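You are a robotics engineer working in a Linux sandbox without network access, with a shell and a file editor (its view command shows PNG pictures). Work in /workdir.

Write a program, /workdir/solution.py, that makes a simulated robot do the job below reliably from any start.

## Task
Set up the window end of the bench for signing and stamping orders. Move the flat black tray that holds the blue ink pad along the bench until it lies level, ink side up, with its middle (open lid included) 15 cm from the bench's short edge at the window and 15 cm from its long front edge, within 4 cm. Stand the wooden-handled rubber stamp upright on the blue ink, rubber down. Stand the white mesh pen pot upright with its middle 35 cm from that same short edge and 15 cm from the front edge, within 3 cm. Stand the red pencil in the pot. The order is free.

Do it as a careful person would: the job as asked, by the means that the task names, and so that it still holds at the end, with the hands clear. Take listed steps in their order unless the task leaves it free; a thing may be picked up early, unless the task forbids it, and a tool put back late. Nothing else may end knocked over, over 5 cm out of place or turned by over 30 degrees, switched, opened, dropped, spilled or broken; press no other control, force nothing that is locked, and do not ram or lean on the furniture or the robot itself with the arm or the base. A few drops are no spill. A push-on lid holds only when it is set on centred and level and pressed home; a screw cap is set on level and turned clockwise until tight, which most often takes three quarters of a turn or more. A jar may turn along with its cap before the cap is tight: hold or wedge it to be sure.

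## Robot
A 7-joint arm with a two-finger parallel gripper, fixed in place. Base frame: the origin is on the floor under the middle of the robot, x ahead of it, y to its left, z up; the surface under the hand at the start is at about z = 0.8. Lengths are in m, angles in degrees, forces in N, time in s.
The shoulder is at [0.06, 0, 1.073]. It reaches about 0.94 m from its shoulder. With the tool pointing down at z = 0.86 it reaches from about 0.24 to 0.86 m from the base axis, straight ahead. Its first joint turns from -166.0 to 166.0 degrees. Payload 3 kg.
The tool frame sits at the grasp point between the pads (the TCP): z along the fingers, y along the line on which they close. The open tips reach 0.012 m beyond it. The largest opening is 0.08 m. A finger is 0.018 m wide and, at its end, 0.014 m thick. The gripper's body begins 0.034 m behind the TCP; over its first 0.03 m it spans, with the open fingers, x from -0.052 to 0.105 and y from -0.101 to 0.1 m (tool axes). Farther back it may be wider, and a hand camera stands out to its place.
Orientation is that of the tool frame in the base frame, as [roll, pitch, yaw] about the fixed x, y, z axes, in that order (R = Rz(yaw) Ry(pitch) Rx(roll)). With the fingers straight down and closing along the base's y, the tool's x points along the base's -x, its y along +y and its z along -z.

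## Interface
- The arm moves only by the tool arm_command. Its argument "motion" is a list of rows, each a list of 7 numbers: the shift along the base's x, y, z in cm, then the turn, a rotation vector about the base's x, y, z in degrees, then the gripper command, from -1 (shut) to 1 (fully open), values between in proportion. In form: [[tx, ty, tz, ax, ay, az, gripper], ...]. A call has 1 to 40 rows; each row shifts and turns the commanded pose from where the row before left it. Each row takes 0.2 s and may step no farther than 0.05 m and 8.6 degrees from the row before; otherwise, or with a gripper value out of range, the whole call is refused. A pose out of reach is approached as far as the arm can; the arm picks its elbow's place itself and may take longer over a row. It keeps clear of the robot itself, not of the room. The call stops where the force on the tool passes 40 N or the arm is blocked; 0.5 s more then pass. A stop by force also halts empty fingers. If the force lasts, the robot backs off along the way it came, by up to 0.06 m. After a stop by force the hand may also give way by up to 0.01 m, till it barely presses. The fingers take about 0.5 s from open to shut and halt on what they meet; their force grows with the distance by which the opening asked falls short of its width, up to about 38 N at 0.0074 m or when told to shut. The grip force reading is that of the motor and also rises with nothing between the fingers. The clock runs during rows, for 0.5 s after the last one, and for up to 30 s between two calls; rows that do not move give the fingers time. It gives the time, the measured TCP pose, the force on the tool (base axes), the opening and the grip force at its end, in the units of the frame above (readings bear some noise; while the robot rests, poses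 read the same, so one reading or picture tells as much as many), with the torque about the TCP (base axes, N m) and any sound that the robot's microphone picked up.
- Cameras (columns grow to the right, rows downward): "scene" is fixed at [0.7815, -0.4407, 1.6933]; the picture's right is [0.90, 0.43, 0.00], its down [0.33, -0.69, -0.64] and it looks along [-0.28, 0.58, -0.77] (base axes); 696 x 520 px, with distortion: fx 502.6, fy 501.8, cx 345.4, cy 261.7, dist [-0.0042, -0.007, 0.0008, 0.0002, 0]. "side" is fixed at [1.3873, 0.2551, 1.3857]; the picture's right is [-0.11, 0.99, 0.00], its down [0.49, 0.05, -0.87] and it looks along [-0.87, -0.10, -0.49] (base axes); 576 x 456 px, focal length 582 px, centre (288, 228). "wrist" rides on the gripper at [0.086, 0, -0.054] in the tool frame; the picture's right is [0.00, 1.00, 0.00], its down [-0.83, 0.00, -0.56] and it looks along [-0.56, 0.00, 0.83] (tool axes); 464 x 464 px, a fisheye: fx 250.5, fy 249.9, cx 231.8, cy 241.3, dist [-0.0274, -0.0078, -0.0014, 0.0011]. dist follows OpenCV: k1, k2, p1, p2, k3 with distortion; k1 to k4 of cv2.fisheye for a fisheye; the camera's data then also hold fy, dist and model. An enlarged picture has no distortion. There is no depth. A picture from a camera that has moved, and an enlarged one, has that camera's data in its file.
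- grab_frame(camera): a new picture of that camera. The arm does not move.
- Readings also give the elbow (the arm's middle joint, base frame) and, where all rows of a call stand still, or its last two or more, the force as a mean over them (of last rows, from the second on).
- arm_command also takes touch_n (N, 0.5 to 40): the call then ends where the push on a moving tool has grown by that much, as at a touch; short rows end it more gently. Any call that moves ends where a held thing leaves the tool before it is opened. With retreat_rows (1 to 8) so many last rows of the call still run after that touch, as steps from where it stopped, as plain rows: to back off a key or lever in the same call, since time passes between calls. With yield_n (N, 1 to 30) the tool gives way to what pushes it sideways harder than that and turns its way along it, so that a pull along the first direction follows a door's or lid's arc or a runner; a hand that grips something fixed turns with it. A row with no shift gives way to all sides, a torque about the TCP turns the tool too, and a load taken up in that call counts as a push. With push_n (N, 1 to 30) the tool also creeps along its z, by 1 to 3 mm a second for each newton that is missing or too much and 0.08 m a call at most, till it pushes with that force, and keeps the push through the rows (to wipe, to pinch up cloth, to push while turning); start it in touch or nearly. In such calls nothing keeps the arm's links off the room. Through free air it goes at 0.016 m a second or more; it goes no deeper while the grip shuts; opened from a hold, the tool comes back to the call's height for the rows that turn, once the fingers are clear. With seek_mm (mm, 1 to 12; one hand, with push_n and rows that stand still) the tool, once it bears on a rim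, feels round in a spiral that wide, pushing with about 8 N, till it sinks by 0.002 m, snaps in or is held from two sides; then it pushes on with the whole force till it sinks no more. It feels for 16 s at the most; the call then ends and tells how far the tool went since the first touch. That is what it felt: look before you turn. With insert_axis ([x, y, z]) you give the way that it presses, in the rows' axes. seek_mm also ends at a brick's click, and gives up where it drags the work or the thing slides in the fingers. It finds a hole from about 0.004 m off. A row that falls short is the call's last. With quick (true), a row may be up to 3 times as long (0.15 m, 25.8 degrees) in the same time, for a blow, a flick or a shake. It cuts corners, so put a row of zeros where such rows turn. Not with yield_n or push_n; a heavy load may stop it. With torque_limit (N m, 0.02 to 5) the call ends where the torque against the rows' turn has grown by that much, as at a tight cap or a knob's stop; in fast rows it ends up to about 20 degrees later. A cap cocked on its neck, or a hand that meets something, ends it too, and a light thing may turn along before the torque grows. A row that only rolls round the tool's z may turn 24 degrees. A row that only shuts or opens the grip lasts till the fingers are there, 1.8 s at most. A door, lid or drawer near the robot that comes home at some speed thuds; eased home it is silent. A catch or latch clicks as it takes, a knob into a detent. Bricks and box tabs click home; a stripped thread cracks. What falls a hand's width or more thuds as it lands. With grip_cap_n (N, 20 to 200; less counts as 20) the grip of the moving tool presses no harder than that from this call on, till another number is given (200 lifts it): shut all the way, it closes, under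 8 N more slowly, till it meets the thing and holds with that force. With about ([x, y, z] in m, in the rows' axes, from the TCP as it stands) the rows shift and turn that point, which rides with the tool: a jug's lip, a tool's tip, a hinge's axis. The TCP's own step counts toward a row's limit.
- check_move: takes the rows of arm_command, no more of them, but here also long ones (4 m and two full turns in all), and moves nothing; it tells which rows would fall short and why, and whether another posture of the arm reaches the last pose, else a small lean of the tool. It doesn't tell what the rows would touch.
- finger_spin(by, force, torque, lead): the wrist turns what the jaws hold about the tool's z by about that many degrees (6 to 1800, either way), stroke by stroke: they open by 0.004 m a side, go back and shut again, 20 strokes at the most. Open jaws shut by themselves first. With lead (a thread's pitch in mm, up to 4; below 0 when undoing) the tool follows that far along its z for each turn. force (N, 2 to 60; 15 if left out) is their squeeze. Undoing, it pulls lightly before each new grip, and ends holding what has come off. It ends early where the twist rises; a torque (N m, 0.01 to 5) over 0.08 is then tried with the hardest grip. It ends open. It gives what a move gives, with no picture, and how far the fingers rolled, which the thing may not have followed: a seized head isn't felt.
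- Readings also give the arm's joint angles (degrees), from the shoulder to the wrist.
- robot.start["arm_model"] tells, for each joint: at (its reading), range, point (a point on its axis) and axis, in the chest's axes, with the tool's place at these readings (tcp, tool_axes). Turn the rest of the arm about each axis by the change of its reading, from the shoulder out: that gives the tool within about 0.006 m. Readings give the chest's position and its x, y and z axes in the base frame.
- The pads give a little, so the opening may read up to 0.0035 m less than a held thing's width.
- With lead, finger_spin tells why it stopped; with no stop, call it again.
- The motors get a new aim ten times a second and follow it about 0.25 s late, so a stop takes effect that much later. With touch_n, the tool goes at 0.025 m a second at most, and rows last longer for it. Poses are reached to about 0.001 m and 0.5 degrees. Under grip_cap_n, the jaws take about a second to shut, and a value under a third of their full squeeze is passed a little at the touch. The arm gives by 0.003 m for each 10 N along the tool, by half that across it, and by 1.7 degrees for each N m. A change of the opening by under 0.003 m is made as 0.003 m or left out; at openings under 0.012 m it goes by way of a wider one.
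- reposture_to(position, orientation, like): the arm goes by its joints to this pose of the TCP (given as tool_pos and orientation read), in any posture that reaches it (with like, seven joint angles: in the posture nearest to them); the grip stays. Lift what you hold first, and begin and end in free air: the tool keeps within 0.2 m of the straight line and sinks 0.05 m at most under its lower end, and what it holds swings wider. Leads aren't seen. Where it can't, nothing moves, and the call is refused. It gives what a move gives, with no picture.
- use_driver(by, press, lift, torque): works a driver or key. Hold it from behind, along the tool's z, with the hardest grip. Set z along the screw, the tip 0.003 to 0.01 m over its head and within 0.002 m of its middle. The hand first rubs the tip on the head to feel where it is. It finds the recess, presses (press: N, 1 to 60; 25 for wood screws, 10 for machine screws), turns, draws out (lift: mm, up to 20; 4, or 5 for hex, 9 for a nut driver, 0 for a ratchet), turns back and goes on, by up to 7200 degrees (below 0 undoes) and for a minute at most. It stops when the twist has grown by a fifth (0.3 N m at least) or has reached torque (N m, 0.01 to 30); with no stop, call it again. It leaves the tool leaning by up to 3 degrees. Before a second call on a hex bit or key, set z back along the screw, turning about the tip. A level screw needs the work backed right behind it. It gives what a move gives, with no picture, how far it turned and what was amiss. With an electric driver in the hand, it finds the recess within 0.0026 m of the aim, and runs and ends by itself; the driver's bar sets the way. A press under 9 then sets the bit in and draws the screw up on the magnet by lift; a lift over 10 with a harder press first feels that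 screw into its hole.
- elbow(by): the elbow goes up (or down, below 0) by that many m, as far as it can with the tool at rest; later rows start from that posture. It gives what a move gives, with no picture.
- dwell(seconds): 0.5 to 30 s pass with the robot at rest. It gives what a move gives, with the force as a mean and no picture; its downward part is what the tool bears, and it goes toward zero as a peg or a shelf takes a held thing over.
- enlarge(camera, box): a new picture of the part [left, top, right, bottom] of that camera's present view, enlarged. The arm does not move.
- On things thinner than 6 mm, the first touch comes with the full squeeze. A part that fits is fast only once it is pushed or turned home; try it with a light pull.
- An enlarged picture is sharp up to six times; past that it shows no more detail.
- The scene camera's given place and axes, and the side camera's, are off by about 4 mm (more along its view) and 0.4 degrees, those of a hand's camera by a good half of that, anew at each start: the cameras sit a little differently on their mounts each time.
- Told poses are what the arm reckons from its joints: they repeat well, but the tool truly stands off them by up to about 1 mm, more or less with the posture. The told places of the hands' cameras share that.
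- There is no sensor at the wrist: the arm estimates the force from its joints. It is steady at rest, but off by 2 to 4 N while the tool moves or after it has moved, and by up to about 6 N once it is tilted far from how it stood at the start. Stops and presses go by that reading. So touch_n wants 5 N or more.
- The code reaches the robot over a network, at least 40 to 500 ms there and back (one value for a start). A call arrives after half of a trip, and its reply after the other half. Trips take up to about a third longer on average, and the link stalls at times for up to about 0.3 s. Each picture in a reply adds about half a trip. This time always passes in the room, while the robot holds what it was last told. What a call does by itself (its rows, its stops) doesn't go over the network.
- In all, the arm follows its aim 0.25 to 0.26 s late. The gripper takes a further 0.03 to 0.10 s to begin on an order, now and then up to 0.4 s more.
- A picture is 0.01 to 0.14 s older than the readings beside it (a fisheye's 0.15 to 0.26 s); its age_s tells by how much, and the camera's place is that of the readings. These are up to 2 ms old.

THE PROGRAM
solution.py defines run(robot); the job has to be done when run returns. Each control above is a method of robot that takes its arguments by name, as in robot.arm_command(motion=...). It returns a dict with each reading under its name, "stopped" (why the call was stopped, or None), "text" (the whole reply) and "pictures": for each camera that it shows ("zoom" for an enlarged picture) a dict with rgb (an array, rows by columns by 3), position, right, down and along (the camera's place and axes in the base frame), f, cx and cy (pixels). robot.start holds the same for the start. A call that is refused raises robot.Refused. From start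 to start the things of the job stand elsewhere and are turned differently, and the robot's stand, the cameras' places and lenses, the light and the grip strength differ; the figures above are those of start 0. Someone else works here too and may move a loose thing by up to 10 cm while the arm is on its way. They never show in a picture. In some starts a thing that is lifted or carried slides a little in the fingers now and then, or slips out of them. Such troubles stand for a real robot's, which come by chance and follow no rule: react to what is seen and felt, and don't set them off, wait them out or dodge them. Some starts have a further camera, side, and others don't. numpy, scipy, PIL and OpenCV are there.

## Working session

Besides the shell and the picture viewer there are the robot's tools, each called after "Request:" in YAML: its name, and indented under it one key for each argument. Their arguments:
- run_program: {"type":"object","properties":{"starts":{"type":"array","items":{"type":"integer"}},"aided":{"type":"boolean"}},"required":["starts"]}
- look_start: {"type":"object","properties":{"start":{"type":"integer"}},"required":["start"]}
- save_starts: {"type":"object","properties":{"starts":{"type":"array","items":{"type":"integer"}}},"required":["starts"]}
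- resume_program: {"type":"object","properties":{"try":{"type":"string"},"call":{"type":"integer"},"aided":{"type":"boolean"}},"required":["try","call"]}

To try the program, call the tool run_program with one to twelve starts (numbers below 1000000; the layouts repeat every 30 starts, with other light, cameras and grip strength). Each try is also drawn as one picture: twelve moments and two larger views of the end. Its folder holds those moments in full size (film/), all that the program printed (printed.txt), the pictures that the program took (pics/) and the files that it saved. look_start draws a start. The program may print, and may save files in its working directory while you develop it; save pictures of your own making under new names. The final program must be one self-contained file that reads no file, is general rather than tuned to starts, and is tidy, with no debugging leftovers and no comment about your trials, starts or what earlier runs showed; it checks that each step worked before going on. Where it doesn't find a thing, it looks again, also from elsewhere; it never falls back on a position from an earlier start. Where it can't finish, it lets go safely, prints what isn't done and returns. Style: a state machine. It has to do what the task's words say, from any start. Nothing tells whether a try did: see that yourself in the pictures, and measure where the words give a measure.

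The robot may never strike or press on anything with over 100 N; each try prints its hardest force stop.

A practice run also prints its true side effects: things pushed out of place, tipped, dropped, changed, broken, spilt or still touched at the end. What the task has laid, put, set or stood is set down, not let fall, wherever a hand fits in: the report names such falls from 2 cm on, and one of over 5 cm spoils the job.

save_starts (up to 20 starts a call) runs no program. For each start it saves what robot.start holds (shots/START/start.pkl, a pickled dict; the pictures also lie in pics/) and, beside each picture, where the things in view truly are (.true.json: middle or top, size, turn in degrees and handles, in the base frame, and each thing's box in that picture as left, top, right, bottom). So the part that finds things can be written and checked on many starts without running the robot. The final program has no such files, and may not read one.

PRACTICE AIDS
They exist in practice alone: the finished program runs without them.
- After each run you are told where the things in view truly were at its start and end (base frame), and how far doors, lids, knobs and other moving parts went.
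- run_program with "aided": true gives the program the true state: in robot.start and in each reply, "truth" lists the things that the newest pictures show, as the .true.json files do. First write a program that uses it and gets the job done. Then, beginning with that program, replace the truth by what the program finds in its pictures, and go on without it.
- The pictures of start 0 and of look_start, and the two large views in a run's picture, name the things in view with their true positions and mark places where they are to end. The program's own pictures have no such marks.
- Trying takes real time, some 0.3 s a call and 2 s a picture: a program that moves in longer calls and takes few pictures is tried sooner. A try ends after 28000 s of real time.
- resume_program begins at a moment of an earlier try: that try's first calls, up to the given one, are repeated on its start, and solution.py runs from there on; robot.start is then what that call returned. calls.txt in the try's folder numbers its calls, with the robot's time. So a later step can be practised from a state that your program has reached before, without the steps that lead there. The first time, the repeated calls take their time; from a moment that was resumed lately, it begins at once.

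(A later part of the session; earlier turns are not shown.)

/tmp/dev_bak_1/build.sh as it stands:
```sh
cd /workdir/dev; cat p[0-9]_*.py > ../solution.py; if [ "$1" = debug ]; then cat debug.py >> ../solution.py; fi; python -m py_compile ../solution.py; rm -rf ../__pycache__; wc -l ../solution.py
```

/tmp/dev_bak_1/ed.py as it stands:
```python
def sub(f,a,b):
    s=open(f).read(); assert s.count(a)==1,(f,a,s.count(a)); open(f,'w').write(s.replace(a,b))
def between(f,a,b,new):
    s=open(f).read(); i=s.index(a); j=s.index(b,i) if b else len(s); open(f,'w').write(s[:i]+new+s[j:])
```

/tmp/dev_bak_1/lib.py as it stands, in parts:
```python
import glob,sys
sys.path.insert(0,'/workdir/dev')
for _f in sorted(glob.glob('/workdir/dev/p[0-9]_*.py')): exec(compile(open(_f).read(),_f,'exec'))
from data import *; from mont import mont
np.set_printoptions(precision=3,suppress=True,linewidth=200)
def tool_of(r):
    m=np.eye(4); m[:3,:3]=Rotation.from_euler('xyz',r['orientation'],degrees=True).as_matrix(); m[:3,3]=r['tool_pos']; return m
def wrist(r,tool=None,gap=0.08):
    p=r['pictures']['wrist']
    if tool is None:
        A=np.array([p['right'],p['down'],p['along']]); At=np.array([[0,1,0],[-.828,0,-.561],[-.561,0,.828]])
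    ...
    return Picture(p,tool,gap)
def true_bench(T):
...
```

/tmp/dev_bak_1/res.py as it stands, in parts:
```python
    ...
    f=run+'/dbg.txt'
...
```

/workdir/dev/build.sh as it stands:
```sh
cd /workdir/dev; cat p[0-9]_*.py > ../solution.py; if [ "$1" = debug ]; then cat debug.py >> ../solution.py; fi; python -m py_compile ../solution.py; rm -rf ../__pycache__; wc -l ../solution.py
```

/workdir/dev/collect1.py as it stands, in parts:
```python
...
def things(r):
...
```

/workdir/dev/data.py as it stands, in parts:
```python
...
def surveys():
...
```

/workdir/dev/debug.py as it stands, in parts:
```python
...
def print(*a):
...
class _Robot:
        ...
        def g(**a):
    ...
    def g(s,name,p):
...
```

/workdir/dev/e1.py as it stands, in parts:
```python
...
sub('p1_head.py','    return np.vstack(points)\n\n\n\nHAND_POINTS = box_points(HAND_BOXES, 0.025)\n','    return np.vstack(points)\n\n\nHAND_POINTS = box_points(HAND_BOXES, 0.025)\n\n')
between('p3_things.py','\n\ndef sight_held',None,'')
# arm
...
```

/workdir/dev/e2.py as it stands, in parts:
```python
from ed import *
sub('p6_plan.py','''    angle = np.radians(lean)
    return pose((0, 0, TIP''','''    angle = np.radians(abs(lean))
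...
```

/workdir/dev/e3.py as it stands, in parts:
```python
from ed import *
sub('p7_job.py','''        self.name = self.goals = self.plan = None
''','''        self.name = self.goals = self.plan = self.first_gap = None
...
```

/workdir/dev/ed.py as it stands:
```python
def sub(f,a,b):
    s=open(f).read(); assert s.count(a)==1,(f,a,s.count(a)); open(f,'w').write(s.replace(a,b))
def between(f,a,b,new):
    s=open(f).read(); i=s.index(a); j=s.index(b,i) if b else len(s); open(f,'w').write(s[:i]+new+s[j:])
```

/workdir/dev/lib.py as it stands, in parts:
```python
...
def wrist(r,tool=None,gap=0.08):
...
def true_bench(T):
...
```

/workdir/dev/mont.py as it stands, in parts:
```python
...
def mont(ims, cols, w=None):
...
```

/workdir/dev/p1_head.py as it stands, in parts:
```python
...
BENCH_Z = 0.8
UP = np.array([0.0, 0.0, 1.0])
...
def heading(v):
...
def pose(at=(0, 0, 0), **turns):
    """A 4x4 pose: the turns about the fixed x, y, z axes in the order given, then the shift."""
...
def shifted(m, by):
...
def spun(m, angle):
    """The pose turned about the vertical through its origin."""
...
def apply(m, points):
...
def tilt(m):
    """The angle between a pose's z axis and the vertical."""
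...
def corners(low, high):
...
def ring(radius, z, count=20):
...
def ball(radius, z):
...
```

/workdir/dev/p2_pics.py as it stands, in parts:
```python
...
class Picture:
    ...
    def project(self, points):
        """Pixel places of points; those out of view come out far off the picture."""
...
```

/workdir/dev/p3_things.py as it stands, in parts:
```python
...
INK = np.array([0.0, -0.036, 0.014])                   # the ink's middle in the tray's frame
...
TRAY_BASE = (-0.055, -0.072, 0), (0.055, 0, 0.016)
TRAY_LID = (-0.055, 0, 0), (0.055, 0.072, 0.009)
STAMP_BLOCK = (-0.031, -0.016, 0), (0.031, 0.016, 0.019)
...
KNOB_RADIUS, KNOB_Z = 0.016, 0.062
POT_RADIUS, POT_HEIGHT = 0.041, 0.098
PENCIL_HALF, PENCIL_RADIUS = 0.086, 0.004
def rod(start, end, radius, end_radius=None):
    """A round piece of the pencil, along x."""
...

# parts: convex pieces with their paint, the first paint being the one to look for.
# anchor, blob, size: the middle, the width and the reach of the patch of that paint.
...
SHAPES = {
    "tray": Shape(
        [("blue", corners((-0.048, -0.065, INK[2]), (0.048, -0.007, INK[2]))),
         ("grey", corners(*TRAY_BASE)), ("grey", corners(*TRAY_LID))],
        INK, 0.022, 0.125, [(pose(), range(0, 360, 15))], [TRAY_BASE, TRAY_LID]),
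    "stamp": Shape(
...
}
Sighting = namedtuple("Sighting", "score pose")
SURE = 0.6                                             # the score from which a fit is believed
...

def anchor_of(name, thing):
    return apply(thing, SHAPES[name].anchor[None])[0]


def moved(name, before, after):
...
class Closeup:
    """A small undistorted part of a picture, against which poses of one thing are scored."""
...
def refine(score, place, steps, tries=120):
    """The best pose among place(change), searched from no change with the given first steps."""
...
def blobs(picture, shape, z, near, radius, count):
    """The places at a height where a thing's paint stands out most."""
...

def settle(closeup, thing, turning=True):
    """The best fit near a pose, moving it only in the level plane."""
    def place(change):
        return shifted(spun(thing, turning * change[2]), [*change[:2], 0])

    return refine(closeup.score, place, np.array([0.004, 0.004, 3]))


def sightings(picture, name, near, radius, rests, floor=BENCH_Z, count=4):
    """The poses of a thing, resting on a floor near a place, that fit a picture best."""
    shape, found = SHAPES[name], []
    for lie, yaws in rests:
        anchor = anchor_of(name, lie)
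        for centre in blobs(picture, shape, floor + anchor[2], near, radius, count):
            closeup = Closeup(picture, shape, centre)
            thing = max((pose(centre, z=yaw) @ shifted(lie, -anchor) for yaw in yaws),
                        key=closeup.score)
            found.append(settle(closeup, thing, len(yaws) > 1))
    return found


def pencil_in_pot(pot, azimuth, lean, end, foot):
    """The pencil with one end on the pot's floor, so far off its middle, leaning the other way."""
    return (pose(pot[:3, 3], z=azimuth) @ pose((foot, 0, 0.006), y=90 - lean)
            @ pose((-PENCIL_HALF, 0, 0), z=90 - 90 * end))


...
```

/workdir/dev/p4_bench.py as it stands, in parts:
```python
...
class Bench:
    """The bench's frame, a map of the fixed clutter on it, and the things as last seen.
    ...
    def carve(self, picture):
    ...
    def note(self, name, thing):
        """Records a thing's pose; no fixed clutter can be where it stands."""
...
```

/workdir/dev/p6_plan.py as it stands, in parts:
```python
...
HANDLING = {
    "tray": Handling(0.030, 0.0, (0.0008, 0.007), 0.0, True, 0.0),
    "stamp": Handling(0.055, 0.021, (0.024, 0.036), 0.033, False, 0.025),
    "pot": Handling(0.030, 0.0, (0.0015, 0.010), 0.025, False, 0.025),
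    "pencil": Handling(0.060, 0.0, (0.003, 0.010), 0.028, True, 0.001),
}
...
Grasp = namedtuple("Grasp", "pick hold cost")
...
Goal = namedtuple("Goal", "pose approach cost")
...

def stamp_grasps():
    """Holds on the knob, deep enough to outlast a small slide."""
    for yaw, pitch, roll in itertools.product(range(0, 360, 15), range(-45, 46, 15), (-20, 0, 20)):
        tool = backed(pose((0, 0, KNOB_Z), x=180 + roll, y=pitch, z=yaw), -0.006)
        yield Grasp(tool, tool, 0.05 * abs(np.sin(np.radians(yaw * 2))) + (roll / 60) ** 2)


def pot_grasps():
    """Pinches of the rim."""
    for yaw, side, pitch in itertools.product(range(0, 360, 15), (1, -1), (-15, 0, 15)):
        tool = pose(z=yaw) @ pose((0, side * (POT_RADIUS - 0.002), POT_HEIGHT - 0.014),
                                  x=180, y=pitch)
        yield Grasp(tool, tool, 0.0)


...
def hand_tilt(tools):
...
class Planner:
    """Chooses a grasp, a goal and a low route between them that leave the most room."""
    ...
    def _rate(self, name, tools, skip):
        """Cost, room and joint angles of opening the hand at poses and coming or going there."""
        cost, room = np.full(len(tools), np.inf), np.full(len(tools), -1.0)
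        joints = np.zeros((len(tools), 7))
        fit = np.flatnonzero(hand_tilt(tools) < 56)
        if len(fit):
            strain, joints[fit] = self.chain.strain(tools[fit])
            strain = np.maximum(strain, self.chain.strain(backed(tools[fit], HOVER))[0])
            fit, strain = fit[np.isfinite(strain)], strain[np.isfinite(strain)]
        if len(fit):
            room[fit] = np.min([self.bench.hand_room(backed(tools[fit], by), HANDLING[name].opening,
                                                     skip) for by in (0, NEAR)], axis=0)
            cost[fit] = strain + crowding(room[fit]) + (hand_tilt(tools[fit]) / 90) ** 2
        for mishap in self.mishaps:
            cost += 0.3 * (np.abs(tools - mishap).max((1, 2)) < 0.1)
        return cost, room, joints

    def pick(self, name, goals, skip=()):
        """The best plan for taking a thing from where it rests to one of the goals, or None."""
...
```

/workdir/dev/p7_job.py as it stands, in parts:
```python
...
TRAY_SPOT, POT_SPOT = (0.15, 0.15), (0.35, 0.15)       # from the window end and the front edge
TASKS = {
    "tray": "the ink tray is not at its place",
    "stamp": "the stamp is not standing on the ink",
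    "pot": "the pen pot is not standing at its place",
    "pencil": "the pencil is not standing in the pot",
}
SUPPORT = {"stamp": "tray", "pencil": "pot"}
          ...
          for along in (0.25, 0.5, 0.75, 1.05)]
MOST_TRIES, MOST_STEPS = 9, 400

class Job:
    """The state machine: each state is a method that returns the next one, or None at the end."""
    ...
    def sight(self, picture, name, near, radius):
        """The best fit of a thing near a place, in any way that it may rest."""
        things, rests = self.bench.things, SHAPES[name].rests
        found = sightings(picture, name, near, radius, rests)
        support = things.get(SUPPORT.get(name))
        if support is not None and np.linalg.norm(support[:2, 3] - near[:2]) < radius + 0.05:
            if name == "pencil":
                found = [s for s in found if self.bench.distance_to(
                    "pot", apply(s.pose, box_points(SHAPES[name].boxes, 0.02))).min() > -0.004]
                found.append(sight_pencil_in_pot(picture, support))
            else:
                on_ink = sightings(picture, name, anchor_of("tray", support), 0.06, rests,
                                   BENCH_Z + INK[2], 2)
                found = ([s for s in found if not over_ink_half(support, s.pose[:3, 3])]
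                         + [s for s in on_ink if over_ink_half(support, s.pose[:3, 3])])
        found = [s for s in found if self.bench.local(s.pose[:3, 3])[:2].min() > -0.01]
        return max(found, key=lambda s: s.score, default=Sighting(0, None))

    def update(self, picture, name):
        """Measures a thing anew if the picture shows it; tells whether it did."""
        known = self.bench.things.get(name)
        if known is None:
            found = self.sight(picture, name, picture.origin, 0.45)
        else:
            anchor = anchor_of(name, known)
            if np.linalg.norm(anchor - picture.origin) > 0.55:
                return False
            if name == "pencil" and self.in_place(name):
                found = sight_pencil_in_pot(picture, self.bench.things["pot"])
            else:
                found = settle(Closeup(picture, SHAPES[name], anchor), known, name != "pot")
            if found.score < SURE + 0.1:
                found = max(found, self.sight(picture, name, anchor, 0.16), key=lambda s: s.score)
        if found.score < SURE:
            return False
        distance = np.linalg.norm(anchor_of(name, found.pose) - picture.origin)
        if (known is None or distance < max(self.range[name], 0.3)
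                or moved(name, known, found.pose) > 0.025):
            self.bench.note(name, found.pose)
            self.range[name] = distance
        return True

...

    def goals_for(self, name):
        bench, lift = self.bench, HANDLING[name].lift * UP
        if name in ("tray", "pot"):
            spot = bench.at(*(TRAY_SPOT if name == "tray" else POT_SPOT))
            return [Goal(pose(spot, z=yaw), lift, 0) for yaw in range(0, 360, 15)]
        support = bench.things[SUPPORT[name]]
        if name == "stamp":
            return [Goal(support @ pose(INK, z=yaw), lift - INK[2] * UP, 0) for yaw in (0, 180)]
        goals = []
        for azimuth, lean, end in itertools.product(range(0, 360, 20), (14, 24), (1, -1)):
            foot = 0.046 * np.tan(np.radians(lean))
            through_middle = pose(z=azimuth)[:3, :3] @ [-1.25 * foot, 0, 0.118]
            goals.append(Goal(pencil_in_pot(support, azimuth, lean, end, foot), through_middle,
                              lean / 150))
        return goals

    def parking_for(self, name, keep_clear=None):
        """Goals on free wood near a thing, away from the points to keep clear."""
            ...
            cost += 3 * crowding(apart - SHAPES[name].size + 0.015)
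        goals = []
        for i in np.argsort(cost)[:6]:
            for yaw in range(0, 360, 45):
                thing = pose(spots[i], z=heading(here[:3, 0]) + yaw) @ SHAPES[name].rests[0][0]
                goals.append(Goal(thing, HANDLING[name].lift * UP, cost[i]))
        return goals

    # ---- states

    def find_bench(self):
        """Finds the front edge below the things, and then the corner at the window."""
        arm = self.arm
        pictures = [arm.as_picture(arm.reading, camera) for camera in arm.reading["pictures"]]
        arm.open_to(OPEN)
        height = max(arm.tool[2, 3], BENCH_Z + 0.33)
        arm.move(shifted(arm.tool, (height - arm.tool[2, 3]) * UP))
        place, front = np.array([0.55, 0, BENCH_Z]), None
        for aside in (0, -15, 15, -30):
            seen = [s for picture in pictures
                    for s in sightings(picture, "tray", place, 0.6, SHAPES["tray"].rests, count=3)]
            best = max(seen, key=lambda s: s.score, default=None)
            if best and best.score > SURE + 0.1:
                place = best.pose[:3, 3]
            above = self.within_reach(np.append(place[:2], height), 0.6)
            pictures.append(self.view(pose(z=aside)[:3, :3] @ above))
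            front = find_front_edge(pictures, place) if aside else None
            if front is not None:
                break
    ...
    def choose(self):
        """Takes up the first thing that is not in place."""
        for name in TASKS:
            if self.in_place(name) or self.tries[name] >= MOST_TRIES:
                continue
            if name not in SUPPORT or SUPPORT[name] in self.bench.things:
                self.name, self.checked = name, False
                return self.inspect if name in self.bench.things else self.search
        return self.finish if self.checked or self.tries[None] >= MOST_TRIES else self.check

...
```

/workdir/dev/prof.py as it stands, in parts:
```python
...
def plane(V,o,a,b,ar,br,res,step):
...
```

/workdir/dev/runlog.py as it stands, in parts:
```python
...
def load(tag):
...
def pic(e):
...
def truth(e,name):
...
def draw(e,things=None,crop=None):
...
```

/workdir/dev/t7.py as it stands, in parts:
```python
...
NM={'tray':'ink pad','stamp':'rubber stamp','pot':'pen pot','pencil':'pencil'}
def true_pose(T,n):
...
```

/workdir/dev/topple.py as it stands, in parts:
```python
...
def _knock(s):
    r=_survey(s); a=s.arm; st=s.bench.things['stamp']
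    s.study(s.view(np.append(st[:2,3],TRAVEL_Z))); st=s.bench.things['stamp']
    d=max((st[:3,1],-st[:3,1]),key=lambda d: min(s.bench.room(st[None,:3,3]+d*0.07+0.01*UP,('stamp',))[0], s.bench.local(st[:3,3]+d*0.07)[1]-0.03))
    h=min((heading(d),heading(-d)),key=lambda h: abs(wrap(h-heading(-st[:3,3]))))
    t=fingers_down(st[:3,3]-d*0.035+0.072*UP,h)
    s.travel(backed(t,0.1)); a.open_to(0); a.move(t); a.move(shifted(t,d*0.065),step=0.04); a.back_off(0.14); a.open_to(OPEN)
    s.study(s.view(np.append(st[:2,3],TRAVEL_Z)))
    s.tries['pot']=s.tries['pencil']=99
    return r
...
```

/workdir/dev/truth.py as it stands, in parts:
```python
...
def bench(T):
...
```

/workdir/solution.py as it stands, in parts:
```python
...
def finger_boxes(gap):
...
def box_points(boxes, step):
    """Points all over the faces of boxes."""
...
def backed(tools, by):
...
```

```bash
cd /workdir/dev && cat > t23.py <<'EOF'
from runlog import *
ims=[]
for tag,a,b in (('017_start2',42,120),('017_start0',42,70)):
    D,L=load(tag)
    for e in L:
        t=truth(e,'stamp')
        if a<=e['n']<=b and e['cam']=='wrist' and t and t['centre'][2]<0.83:
            P=pic(e); c=np.array(t['centre'])
            if np.linalg.norm(c-P.origin)>0.4: continue
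            S=[max(sightings(P,'stamp',c,0.08,[r]),key=lambda s:s.score,default=Sighting(0,np.eye(4))) for r in SHAPES['stamp'].rests]
            print(tag,e['n'],e['state'],[round(s.score,2) for s in S],(apply(S[1].pose,np.array([[0,0,.039]]))[0]-c).round(3))
            px=P.project(c[None,None])[0,0]*2; im=draw(e,[('stamp',S[1].pose)]); x,y=np.clip(px.astype(int),130,928-130); ims.append(im[y-130:y+130,x-130:x+130])
cv2.imwrite('/workdir/m1.png',mont(ims[:18],6,240))
EOF
python t23.py
```

```text
017_start2 42 survey [np.float64(0.22), np.float64(0.29)] [-0.005 -0.056  0.   ]
017_start2 45 inspect [np.float64(0.37), np.float64(0.4)] [-0.005  0.006  0.   ]
017_start2 50 approach [np.float64(0.15), np.float64(0.31)] [0.026 0.006 0.   ]
017_start2 53 approach [0, 0] [-0.314 -0.44  -0.777]
017_start2 61 carry [0, 0] [-0.314 -0.44  -0.777]
017_start2 64 carry [np.float64(0.06), np.float64(0.2)] [0.007 0.021 0.   ]
017_start2 67 carry [np.float64(0.08), np.float64(0.21)] [-0.027  0.013  0.   ]
017_start2 70 carry [0, 0] [-0.314 -0.44  -0.777]
017_start2 75 review [np.float64(0.23), np.float64(0.31)] [ 0.019 -0.017  0.   ]
017_start2 80 inspect [np.float64(0.25), np.float64(0.3)] [-0.004 -0.057  0.   ]
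017_start2 83 inspect [np.float64(0.34), np.float64(0.2)] [-0.004  0.007  0.   ]
017_start2 87 search [np.float64(0.36), np.float64(0.88)] [ 0.004 -0.002  0.   ]
017_start2 92 search [np.float64(0.36), np.float64(0.27)] [ 0.02  -0.021  0.   ]
017_start2 95 search [np.float64(0.35), np.float64(0.88)] [ 0.004 -0.002  0.   ]
017_start2 98 search [np.float64(0.32), np.float64(0.21)] [0.001 0.002 0.   ]
017_start2 109 search [np.float64(0.53), np.float64(0.37)] [ 0.032 -0.016  0.   ]
017_start2 112 inspect [np.float64(0.24), np.float64(0.29)] [-0.004 -0.056  0.   ]
017_start2 117 approach [np.float64(0.51), np.float64(0.35)] [ 0.035 -0.011  0.   ]
017_start2 120 approach [np.float64(0.15), np.float64(0.32)] [ 0.036 -0.013  0.   ]
017_start0 43 survey [np.float64(0.31), np.float64(0.7)] [ 0.    -0.002  0.   ]
017_start0 46 inspect [np.float64(0.32), np.float64(0.36)] [-0.015 -0.022  0.   ]
017_start0 49 make_plan [np.float64(0.35), np.float64(0.32)] [-0.001 -0.     0.   ]
017_start0 53 inspect [np.float64(0.35), np.float64(0.35)] [-0.014 -0.022  0.   ]
017_start0 56 make_plan [np.float64(0.33), np.float64(0.27)] [-0.003  0.004  0.   ]
017_start0 60 inspect [np.float64(0.34), np.float64(0.29)] [-0.014 -0.014  0.   ]
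017_start0 67 inspect [np.float64(0.34), np.float64(0.3)] [-0.014 -0.022  0.   ]
```

View /workdir/m1.png

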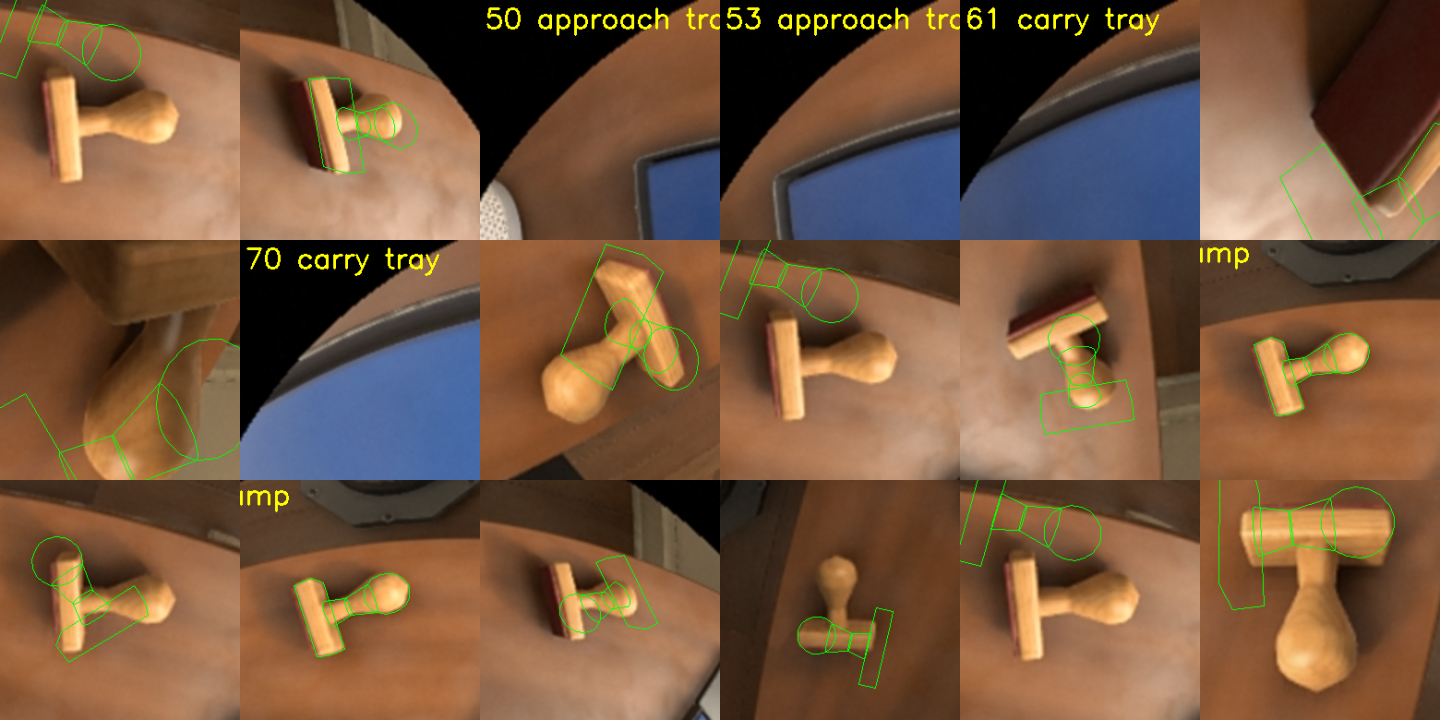

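```bash
cd /workdir/dev && cat > e4.py <<'EOF'
from ed import *
between('p3_things.py','# parts: convex','Sighting = ','''# A way in which a thing can rest on a level top, the point of it at which its paint stands out
# most, and the yaws to try.
Rest = namedtuple("Rest", "pose mark yaws")
STAMP_LYING = pose((0, 0, KNOB_RADIUS), x=90)

# parts: convex pieces with their paint, the first paint being the one to look for.
# blob, size: the width and the reach of the patch of that paint.  boxes: the room that it takes.
Shape = namedtuple("Shape", "parts blob size rests boxes")
SHAPES = {
    "tray": Shape(
        [("blue", corners((-0.048, -0.065, INK[2]), (0.048, -0.007, INK[2]))),
         ("grey", corners(*TRAY_BASE)), ("grey", corners(*TRAY_LID))],
        0.022, 0.125, [Rest(pose(), INK, range(0, 360, 15))], [TRAY_BASE, TRAY_LID]),
    "stamp": Shape(
        [("tan", corners((-0.030, -0.014, 0.004), (0.030, 0.014, 0.018))),
         ("tan", np.vstack([ring(0.011, 0.018), ring(0.0075, 0.033)])),
         ("tan", np.vstack([ring(0.0075, 0.033), ring(0.012, 0.051)])),
         ("tan", ball(KNOB_RADIUS, KNOB_Z))],
        0.011, 0.05,
        [Rest(pose(), 0.03 * UP, range(0, 180, 15)),
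         *(Rest(STAMP_LYING, z * UP, range(0, 360, 15)) for z in (0.014, 0.055))],
        [STAMP_BLOCK, ((-0.014, -0.014, 0), (0.014, 0.014, KNOB_Z + KNOB_RADIUS))]),
    "pot": Shape(
        [("white", np.vstack([ring(POT_RADIUS, 0, 32), ring(POT_RADIUS, POT_HEIGHT, 32)]))],
        0.022, 0.07, [Rest(pose(), POT_HEIGHT / 2 * UP, [0])],
        [((-x, -y, 0), (x, y, POT_HEIGHT)) for x, y in ring(POT_RADIUS, 0, 16)[1:4, :2]]),
    "pencil": Shape(
        [("red", rod(-0.063, 0.073, 0.0037)), ("white", rod(-0.075, -0.063, 0.0032)),
         (None, rod(-PENCIL_HALF, -0.075, 0.003)), (None, rod(0.073, PENCIL_HALF, 0.0037, 0.001))],
        0.03, 0.095,
        [Rest(pose(PENCIL_RADIUS * UP), np.array([0.005, 0, 0]), range(0, 360, 6))],
        [((-PENCIL_HALF, -0.004, -0.004), (PENCIL_HALF, 0.004, 0.004))]),
}
''')
sub('p3_things.py','''def anchor_of(name, thing):
    return apply(thing, SHAPES[name].anchor[None])[0]
''','''def anchor_of(name, thing):
    """The middle of a thing's painted part."""
    return apply(thing, SHAPES[name].rests[0].mark[None])[0]
''')
between('p3_things.py','def sightings','def pencil_in_pot','''def sightings(picture, name, near, radius, floor=BENCH_Z, count=4):
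    """The poses of a thing, resting on a floor near a place, that fit a picture best."""
    shape, found = SHAPES[name], []
    for rest in shape.rests:
        mark = apply(rest.pose, rest.mark[None])[0]
        for centre in blobs(picture, shape, floor + mark[2], near, radius, count):
            thing = max((pose(centre, z=yaw) @ shifted(rest.pose, -mark) for yaw in rest.yaws),
                        key=Closeup(picture, shape, centre).score)
            found.append(settle(picture, name, thing))
    return found


''')
between('p3_things.py','def settle','def sightings','''def settle(picture, name, thing):
    """The best fit near a pose, moving it only in the level plane."""
    def place(change):
        return shifted(spun(thing, (name != "pot") * change[2]), [*change[:2], 0])

    closeup = Closeup(picture, SHAPES[name], anchor_of(name, thing))
    return refine(closeup.score, place, np.array([0.004, 0.004, 3]))


''')
sub('p7_job.py','''        things, rests = self.bench.things, SHAPES[name].rests
        found = sightings(picture, name, near, radius, rests)
        support = things.get(SUPPORT.get(name))
''','''        found = sightings(picture, name, near, radius)
        support = self.bench.things.get(SUPPORT.get(name))
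''')
sub('p7_job.py','''0.06, rests,
''','''0.06,
''')
sub('p7_job.py','settle(Closeup(picture, SHAPES[name], anchor), known, name != "pot")','settle(picture, name, known)')
sub('p7_job.py','place, 0.6, SHAPES["tray"].rests, count=3)','place, 0.6, count=3)')
sub('p7_job.py','''        support = bench.things[SUPPORT[name]]
        if name == "stamp":
''','''        support = bench.things[SUPPORT[name]]
        if self.toppled(name):
            return self.parking_for(name)
        if name == "stamp":
''')
sub('p7_job.py','''    def goals_for(self''','''    def toppled(self, name):
        return name == "stamp" and tilt(self.bench.things[name]) > 80

    def goals_for(self''')
between('p7_job.py','''        goals = []
        for i in np.argsort(cost)[:6]''','    # ---- states','''        rests = [(pose(z=heading(here[:3, 0]) + yaw) @ SHAPES[name].rests[0].pose, 0)
                 for yaw in range(0, 360, 45)]
        if self.toppled(name) and here[:3, 2] @ bench.frame[:3, 1] > -0.7:
            # Where it can't be righted as it lies, it is first turned with its knob to the front.
            rests.append((pose(z=heading(bench.frame[:3, 1]) - 90) @ STAMP_LYING, 1.5))
        return [Goal(shifted(rest, spots[i]), HANDLING[name].lift * UP, cost[i] + extra)
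                for i in np.argsort(cost)[:6] for rest, extra in rests]

''')
EOF
python e4.py && sed -i "s/S=\[max(sightings(P,'stamp',c,0.08,\[r\]),key=lambda s:s.score,default=Sighting(0,np.eye(4))) for r in SHAPES\['stamp'\].rests\]/S=[max(sightings(P,'stamp',c,0.08),key=lambda s:s.score,default=Sighting(0,np.eye(4)))]*2/; s/\[round(s.score,2) for s in S\]/round(S[0].score,2),round(tilt(S[0].pose))/" t23.py && python t23.py | grep -v carry | cut -c5-
```

```text
start2 42 survey 0.78 90 [ 0.003 -0.003  0.   ]
start2 45 inspect 0.6 90 [ 0.004 -0.005  0.   ]
start2 50 approach 0.23 90 [0.057 0.009 0.   ]
start2 53 approach 0 0 [-0.314 -0.44  -0.777]
start2 75 review 0.87 90 [0.    0.003 0.   ]
start2 80 inspect 0.77 90 [ 0.003 -0.002  0.   ]
start2 83 inspect 0.64 90 [ 0.005 -0.     0.   ]
start2 87 search 0.88 90 [ 0.004 -0.002  0.   ]
start2 92 search 0.81 90 [ 0.003 -0.002  0.   ]
start2 95 search 0.88 90 [ 0.004 -0.002  0.   ]
start2 98 search 0.63 90 [ 0.005 -0.004  0.   ]
start2 109 search 0.87 90 [-0.    -0.004  0.   ]
start2 112 inspect 0.78 90 [ 0.003 -0.002  0.   ]
start2 117 approach 0.83 90 [0.003 0.001 0.   ]
start2 120 approach 0.76 90 [0.003 0.001 0.   ]
start0 43 survey 0.7 90 [ 0.    -0.002  0.   ]
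start0 46 inspect 0.67 90 [-0.001 -0.002  0.   ]
start0 49 make_plan 0.9 90 [ 0.001 -0.002  0.   ]
start0 53 inspect 0.68 90 [-0.001 -0.001  0.   ]
start0 56 make_plan 0.81 90 [ 0.    -0.001  0.   ]
start0 60 inspect 0.66 90 [-0.001 -0.002  0.   ]
start0 67 inspect 0.68 90 [-0.001 -0.001  0.   ]
```

```bash
cd /workdir/dev && sed -i 's/a.move(shifted(t,d\*0.065),step=0.04)/a.move(shifted(t,d*0.075-0.004*UP),step=0.049)/' topple.py && sh build.sh debug; cat topple.py >> ../solution.py
```

```text
1630 ../solution.py
```

Request:
run_program:
  starts: [0,3,8,12]
  aided: true

```text
start 0: the program ran to its end; ended at 581 s after 259 calls; force stops 0; side effects: stamp tipped; picture: runs/018_start0/film.png
truly, at the start (base frame, m): ink pad middle [0.475, 0.217, 0.808], turned 157.0 degrees; bench left end top [0.29, 0.488, 0.8], turned -45.0 degrees; rubber stamp middle [0.362, 0.327, 0.839], turned 142.0 degrees; ink pad top [0.49, 0.25, 0.814], turned 157.0 degrees; pen pot middle [0.653, 0.19, 0.849], turned -35.0 degrees; pencil middle [0.787, -0.062, 0.804], turned 171.0 degrees; measuring jug middle [0.403, 0.757, 0.872], turned 155.0 degrees
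truly, at the end (base frame, m): ink pad middle [0.475, 0.217, 0.808], turned 157.0 degrees; bench left end top [0.29, 0.488, 0.8], turned -45.0 degrees; rubber stamp middle [0.391, 0.364, 0.816], turned 142.0 degrees; ink pad top [0.49, 0.25, 0.814], turned 157.0 degrees; pen pot middle [0.653, 0.19, 0.849], turned -35.0 degrees; pencil middle [0.787, -0.062, 0.804], turned 171.0 degrees; measuring jug middle [0.403, 0.757, 0.872], turned 155.0 degrees; wooden clapper middle [0.552, 0.721, 0.822], turned 48.0 degrees
truly, parts that move: water mist bottle trigger turns from 0 (shut) to 20 (open) degrees: -0 at the start, -0 to -0 on the way, -0 at the end
Not done: the ink tray is not at its place; the stamp is not standing on the ink; the pen pot is not standing at its place; the pencil is not standing in the pot.
END t 580.3 tries {'pot': 99, 'pencil': 99, 'tray': 9, 'stamp': 9} cpu 184

start 3: the program ran to its end; ended at 250 s after 158 calls; force stops 0; side effects: none; picture: runs/018_start3/film.png
truly, at the start (base frame, m): ink pad middle [0.503, 0.188, 0.808], turned -139.0 degrees; bench left end top [0.325, 0.523, 0.8], turned -45.0 degrees; rubber stamp middle [0.462, 0.33, 0.839], turned 57.0 degrees; ink pad top [0.479, 0.215, 0.814], turned -139.0 degrees; pen pot middle [0.754, -0.028, 0.849], turned 141.0 degrees; pencil middle [0.901, -0.052, 0.804], turned 125.0 degrees
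truly, at the end (base frame, m): ink pad middle [0.254, 0.567, 0.808], turned -105.0 degrees; bench left end top [0.325, 0.523, 0.8], turned -45.0 degrees; rubber stamp middle [0.218, 0.58, 0.853], turned 74.0 degrees; ink pad top [0.219, 0.576, 0.814], turned -105.0 degrees; pen pot middle [0.754, -0.028, 0.849], turned 141.0 degrees; pencil middle [0.901, -0.052, 0.804], turned 125.0 degrees; measuring jug middle [0.438, 0.792, 0.872], turned 155.0 degrees; wooden clapper middle [0.587, 0.757, 0.822], turned 48.0 degrees
truly, parts that move: water mist bottle trigger turns from 0 (shut) to 20 (open) degrees: -0 at the start, -0 to -0 on the way, -0 at the end
Not done: the pen pot is not standing at its place; the pencil is not standing in the pot.
END t 249.4 tries {'pot': 99, 'pencil': 99, 'stamp': 2, 'tray': 1} cpu 28

start 8: the program ran to its end; ended at 202 s after 157 calls; force stops 0; side effects: none; picture: runs/018_start8/film.png
truly, at the start (base frame, m): ink pad middle [0.439, 0.27, 0.808], turned 131.0 degrees; bench left end top [0.29, 0.559, 0.8], turned -45.0 degrees; rubber stamp middle [0.634, 0.306, 0.839], turned -169.0 degrees; ink pad top [0.466, 0.293, 0.814], turned 131.0 degrees; pen pot middle [0.801, 0.077, 0.849], turned 130.0 degrees; pencil middle [0.865, -0.008, 0.804], turned -127.0 degrees
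truly, at the end (base frame, m): ink pad middle [0.22, 0.598, 0.808], turned 135.0 degrees; bench left end top [0.29, 0.559, 0.8], turned -45.0 degrees; rubber stamp middle [0.245, 0.623, 0.853], turned -46.0 degrees; ink pad top [0.246, 0.623, 0.814], turned 135.0 degrees; pen pot middle [0.801, 0.077, 0.849], turned 130.0 degrees; pencil middle [0.865, -0.008, 0.804], turned -127.0 degrees; measuring jug middle [0.403, 0.827, 0.872], turned 155.0 degrees; wooden clapper middle [0.552, 0.792, 0.822], turned 48.0 degrees
truly, parts that move: water mist bottle trigger turns from 0 (shut) to 20 (open) degrees: -0 at the start, -0 to -0 on the way, -0 at the end
Not done: the pen pot is not standing at its place; the pencil is not standing in the pot.
END t 202.3 tries {'pot': 99, 'pencil': 99, 'tray': 1, 'stamp': 2} cpu 18

start 12: the program ran to its end; ended at 247 s after 159 calls; force stops 0; side effects: none; picture: runs/018_start12/film.png
truly, at the start (base frame, m): ink pad middle [0.572, 0.297, 0.808], turned 54.0 degrees; bench left end top [0.361, 0.488, 0.8], turned -45.0 degrees; rubber stamp middle [0.44, 0.26, 0.839], turned -90.0 degrees; ink pad top [0.601, 0.276, 0.814], turned 54.0 degrees; pen pot middle [0.655, 0.047, 0.849], turned 6.0 degrees; pencil middle [0.804, -0.011, 0.804], turned 94.0 degrees
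truly, at the end (base frame, m): ink pad middle [0.29, 0.531, 0.808], turned 120.0 degrees; bench left end top [0.361, 0.488, 0.8], turned -45.0 degrees; rubber stamp middle [0.319, 0.547, 0.853], turned 119.0 degrees; ink pad top [0.321, 0.549, 0.814], turned 120.0 degrees; pen pot middle [0.655, 0.047, 0.849], turned 6.0 degrees; pencil middle [0.804, -0.011, 0.804], turned 94.0 degrees; measuring jug middle [0.474, 0.757, 0.872], turned 155.0 degrees; wooden clapper middle [0.622, 0.721, 0.822], turned 48.0 degrees
truly, parts that move: water mist bottle trigger turns from 0 (shut) to 20 (open) degrees: -0 at the start, -0 to -0 on the way, -0 at the end
Not done: the pen pot is not standing at its place; the pencil is not standing in the pot.
END t 246.6 tries {'pot': 99, 'pencil': 99, 'tray': 1, 'stamp': 2} cpu 19
```

```bash
cd /workdir/dev && python res.py 018 v | grep -v -E "edge|Not done" | cut -c1-120 | uniq -f1 | head -40; grep -h "stamp at" ../runs/018*/dbg.txt | head -30
```

```text
== 018_start0
   46 make_plan (tray): there is no room to take it
   111 plan stamp cost 2.54 room 0 to [0.35, 0.12, 0.0] tilt 48/48 n 27 cpu 3.2
   119 grasp (stamp): the fingers met something on the way down
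   127 plan stamp cost 2.84 room 0 to [0.35, 0.12, 0.0] tilt 48/48 n 27 cpu 3.0
   135 grasp (stamp): the fingers met something on the way down
   143 plan stamp cost 3.25 room 0 to [0.35, 0.12, 0.0] tilt 48/48 n 27 cpu 3.0
   151 grasp (stamp): the fingers met something on the way down
   159 plan stamp cost 3.55 room 0 to [0.35, 0.12, 0.0] tilt 48/48 n 27 cpu 3.3
   167 grasp (stamp): the fingers met something on the way down
   175 plan stamp cost 3.74 room 0 to [0.35, 0.12, 0.0] tilt 48/48 n 27 cpu 3.0
   183 grasp (stamp): the fingers met something on the way down
   191 plan stamp cost 4.04 room 0 to [0.35, 0.12, 0.0] tilt 48/48 n 27 cpu 3.1
   199 grasp (stamp): the fingers met something on the way down
   207 plan stamp cost 4.34 room 0 to [0.35, 0.12, 0.0] tilt 48/48 n 27 cpu 3.0
   215 grasp (stamp): the fingers met something on the way down
   223 plan stamp cost 4.75 room 0 to [0.35, 0.12, 0.0] tilt 48/48 n 27 cpu 2.9
   231 grasp (stamp): the fingers met something on the way down
   239 plan stamp cost 4.94 room 0 to [0.35, 0.12, 0.0] tilt 48/48 n 27 cpu 2.7
   247 grasp (stamp): the fingers met something on the way down
   259 END t 580.3 tries {'pot': 99, 'pencil': 99, 'tray': 9, 'stamp': 9} cpu 184
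== 018_start3
   47 plan stamp cost 1.59 room 9 to [0.68, 0.22, 0.0] tilt 45/45 n 27 cpu 11.2
   85 plan tray cost 0.09 room 30 to [0.15, 0.15, 0.0] tilt 0/0 n 19 cpu 0.2
   116 plan stamp cost 0.34 room 17 to [0.12, 0.13, 0.01] tilt 15/15 n 24 cpu 0.3
   158 END t 249.4 tries {'pot': 99, 'pencil': 99, 'stamp': 2, 'tray': 1} cpu 28
== 018_start8
   46 plan tray cost 0.14 room 30 to [0.15, 0.15, 0.0] tilt 0/0 n 17 cpu 0.2
   77 plan stamp cost 1.48 room 9 to [0.68, 0.22, 0.0] tilt 45/45 n 43 cpu 1.5
   119 plan stamp cost 0.23 room 17 to [0.15, 0.18, 0.01] tilt 0/0 n 23 cpu 0.3
   157 END t 202.3 tries {'pot': 99, 'pencil': 99, 'tray': 1, 'stamp': 2} cpu 18
== 018_start12
   46 plan tray cost 0.40 room 14 to [0.15, 0.15, 0.0] tilt 0/0 n 15 cpu 0.2
   78 plan stamp cost 1.73 room 13 to [0.5, 0.1, 0.0] tilt 45/45 n 36 cpu 0.4
   124 plan stamp cost 0.30 room 17 to [0.16, 0.18, 0.01] tilt 0/0 n 15 cpu 1.0
   159 END t 246.6 tries {'pot': 99, 'pencil': 99, 'tray': 1, 'stamp': 2} cpu 19
   stamp at [0.394, 0.105, 0.0] tilt 0 err [0, -2, 0]
   stamp at [0.394, 0.113, 0.016] tilt 90 err [1, -2, 0]
   stamp at [0.447, 0.067, 0.0] tilt 0 err [-1, 4, 0]
   stamp at [0.459, 0.074, 0.016] tilt 90 err [-3, 1, 0]
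   stamp at [0.493, 0.102, 0.0] tilt 0 err [-2, 3, 0]
   stamp at [0.162, 0.183, 0.014] tilt 0 err [2, 0, 0]
   stamp at [0.462, 0.133, 0.0] tilt 0 err [-2, 2, 0]
   stamp at [0.43, 0.124, 0.016] tilt 90 err [-1, 0, 0]
   stamp at [0.675, 0.223, 0.0] tilt 0 err [-1, 0, 0]
   stamp at [0.115, 0.132, 0.014] tilt 0 err [-1, -1, 0]
   stamp at [0.65, 0.235, 0.0] tilt 0 err [3, 2, 0]
   stamp at [0.659, 0.227, 0.016] tilt 90 err [1, 2, 0]
   stamp at [0.675, 0.226, 0.0] tilt 0 err [0, 4, 0]
   stamp at [0.151, 0.183, 0.014] tilt 0 err [1, 0, 0]
```

```bash
cd /workdir/dev && cat > e5.py <<'EOF'
from ed import *
between('p6_plan.py','def stamp_grasps','def pot_grasps','''def stamp_grasps():
    """Holds on the knob, deep enough to outlast a small slide; square across it if it lies."""
    for yaw, pitch, roll in itertools.product(range(0, 360, 15), (-90, *range(-45, 46, 15), 90),
                                              (-20, 0, 20)):
        tool = backed(pose(KNOB_Z * UP, x=180 + roll, y=pitch, z=yaw), -0.006 * (abs(pitch) < 90))
        yield Grasp(tool, tool, 0.05 * abs(np.sin(np.radians(yaw * 2))) + (roll / 60) ** 2)


''')
sub('p6_plan.py','''        fit = np.flatnonzero(hand_tilt(tools) < 56)
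''','''        fingers = apply(tools, box_points(finger_boxes(HANDLING[name].opening), 1))
        fit = np.flatnonzero((hand_tilt(tools) < 56) & (fingers[..., 2].min(1) > BENCH_Z))
''')
sub('p7_job.py','''        """Takes up the first thing that is not in place."""
        for name in TASKS:
''','''        """Takes up the first thing that is not in place; one that keeps failing has to wait."""
        for name in sorted(TASKS, key=lambda n: self.tries[n] > MOST_TRIES / 2):
''')
sub('p7_job.py','MOST_TRIES, MOST_STEPS = 9, 400','MOST_TRIES, MOST_STEPS = 12, 500')
EOF
python e5.py; sh build.sh debug; cat topple.py >> ../solution.py; awk 'length>100{print FILENAME": "FNR": "length}' p[0-9]_*.py
```

```text
1632 ../solution.py
p2_pics.py: 104: 101
p3_things.py: 58: 106
p5_arm.py: 80: 109
p5_arm.py: 91: 104
p5_arm.py: 121: 104
p6_plan.py: 165: 101
p6_plan.py: 202: 104
p7_job.py: 64: 101
```

Request:
run_program:
  starts: [0]
  aided: true

```text
start 0: the program ran to its end; ended at 385 s after 230 calls; force stops 0; side effects: stamp tipped; picture: runs/019_start0/film.png
truly, at the start (base frame, m): ink pad middle [0.475, 0.217, 0.808], turned 157.0 degrees; bench left end top [0.29, 0.488, 0.8], turned -45.0 degrees; rubber stamp middle [0.362, 0.327, 0.839], turned 142.0 degrees; ink pad top [0.49, 0.25, 0.814], turned 157.0 degrees; pen pot middle [0.653, 0.19, 0.849], turned -35.0 degrees; pencil middle [0.787, -0.062, 0.804], turned 171.0 degrees; measuring jug middle [0.403, 0.757, 0.872], turned 155.0 degrees
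truly, at the end (base frame, m): ink pad middle [0.222, 0.528, 0.808], turned -45.0 degrees; bench left end top [0.29, 0.488, 0.8], turned -45.0 degrees; rubber stamp middle [0.328, 0.351, 0.816], turned -47.0 degrees; ink pad top [0.197, 0.502, 0.814], turned -45.0 degrees; pen pot middle [0.653, 0.19, 0.849], turned -35.0 degrees; pencil middle [0.787, -0.062, 0.804], turned 171.0 degrees; measuring jug middle [0.403, 0.757, 0.872], turned 155.0 degrees; wooden clapper middle [0.552, 0.721, 0.822], turned 48.0 degrees
truly, parts that move: water mist bottle trigger turns from 0 (shut) to 20 (open) degrees: -0 at the start, -0 to -0 on the way, -0 at the end
Not done: the stamp is not standing on the ink; the pen pot is not standing at its place; the pencil is not standing in the pot.
END t 383.9 tries {'pot': 99, 'pencil': 99, 'stamp': 12, 'tray': 2} cpu 41
```

```bash
cd /workdir/dev && python res.py 019 v | grep -v -E "edge|Not done" | cut -c1-120 | uniq -f1 | head -40; grep -h "stamp at" ../runs/019*/dbg.txt | head -30
```

```text
== 019_start0
   46 plan stamp cost 1.91 room 36 to [0.35, 0.14, 0.02] tilt 0/0 n 26 cpu 11.5
   82 plan tray cost 0.19 room 51 to [0.56, 0.1, 0.0] tilt 0/0 n 2 cpu 8.3
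   110 plan tray cost 0.59 room 13 to [0.15, 0.15, 0.0] tilt 0/0 n 24 cpu 1.6
   145 make_plan (stamp): there is no room to take it
   230 END t 383.9 tries {'pot': 99, 'pencil': 99, 'stamp': 12, 'tray': 2} cpu 41
   stamp at [0.393, 0.104, 0.0] tilt 0 err [0, -2, 0]
   stamp at [0.391, 0.132, 0.016] tilt 90 err [0, -2, 0]
   stamp at [0.35, 0.141, 0.016] tilt 90 err [1, 4, 0]
```

```bash
cd /workdir/dev && cat > t24.py <<'EOF'
from t7 import *
class R: pass
for s,L,T in surveys():
    if s not in eval(sys.argv[1]): continue
    r=R(); r.start=L['start']; j=Job(r); b=j.bench=Bench(true_bench(T),(TRAY_SPOT,POT_SPOT)); j.planner=pl=Planner(b,j.arm.chain)
    for v in L:
        if v!='start': b.carve(wrist(L[v]))
    for n in NM: b.note(n,true_pose(T,n))
    b.things['tray']=pose(b.at(.15,.15))
    for at in ((.33,.12),(.36,.2),(.48,.14)):
        out=f'{s} {at}'
        for yaw in range(0,360,45):
            b.things['stamp']=b.frame@pose((*at,0),z=yaw+90)@STAMP_LYING
            p=pl.pick('stamp',[g for g in j.parking_for('stamp') if tilt(g.pose)<5])
            out+=f' | {yaw}: '+(f'{p.room*1000:.0f}' if p else '--')
        print(out,flush=True)
EOF
(python t24.py "[0]" > o1 &) ; python t24.py "[13]" > o2; sleep 8; cat o1 o2
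```

```text
0 (0.33, 0.12) | 0: -- | 45: -- | 90: -- | 135: -- | 180: -- | 225: -- | 270: -- | 315: --
0 (0.36, 0.2) | 0: -- | 45: -- | 90: -- | 135: -- | 180: -- | 225: -- | 270: -- | 315: --
0 (0.48, 0.14) | 0: -- | 45: -- | 90: -- | 135: -- | 180: -- | 225: -- | 270: -- | 315: --
13 (0.33, 0.12) | 0: -- | 45: -- | 90: -- | 135: -- | 180: -- | 225: -- | 270: -- | 315: --
13 (0.36, 0.2) | 0: -- | 45: -- | 90: -- | 135: -- | 180: -- | 225: -- | 270: -- | 315: --
13 (0.48, 0.14) | 0: -- | 45: -- | 90: -- | 135: -- | 180: -- | 225: -- | 270: -- | 315: --
```

```bash
cd /workdir/dev && sed -i 's/-0.006 \* (abs(pitch) < 90))/-0.006 * (abs(pitch) < 45))/' p6_plan.py && (python t24.py "[0]" > o1 &) ; python t24.py "[13]" > o2; sleep 8; cat o1 o2
```

```text
0 (0.33, 0.12) | 0: 17 | 45: -28 | 90: -17 | 135: 6 | 180: -2 | 225: 5 | 270: -- | 315: -4
0 (0.36, 0.2) | 0: -22 | 45: -70 | 90: -- | 135: -21 | 180: 13 | 225: 17 | 270: -22 | 315: -8
0 (0.48, 0.14) | 0: -9 | 45: -32 | 90: -58 | 135: -22 | 180: 17 | 225: 17 | 270: -2 | 315: 16
13 (0.33, 0.12) | 0: 17 | 45: -28 | 90: -- | 135: -- | 180: -2 | 225: 5 | 270: 17 | 315: -4
13 (0.36, 0.2) | 0: -22 | 45: -- | 90: -- | 135: -- | 180: 13 | 225: 17 | 270: -21 | 315: 8
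13 (0.48, 0.14) | 0: -3 | 45: -29 | 90: -- | 135: -22 | 180: 17 | 225: 17 | 270: 19 | 315: 16
```

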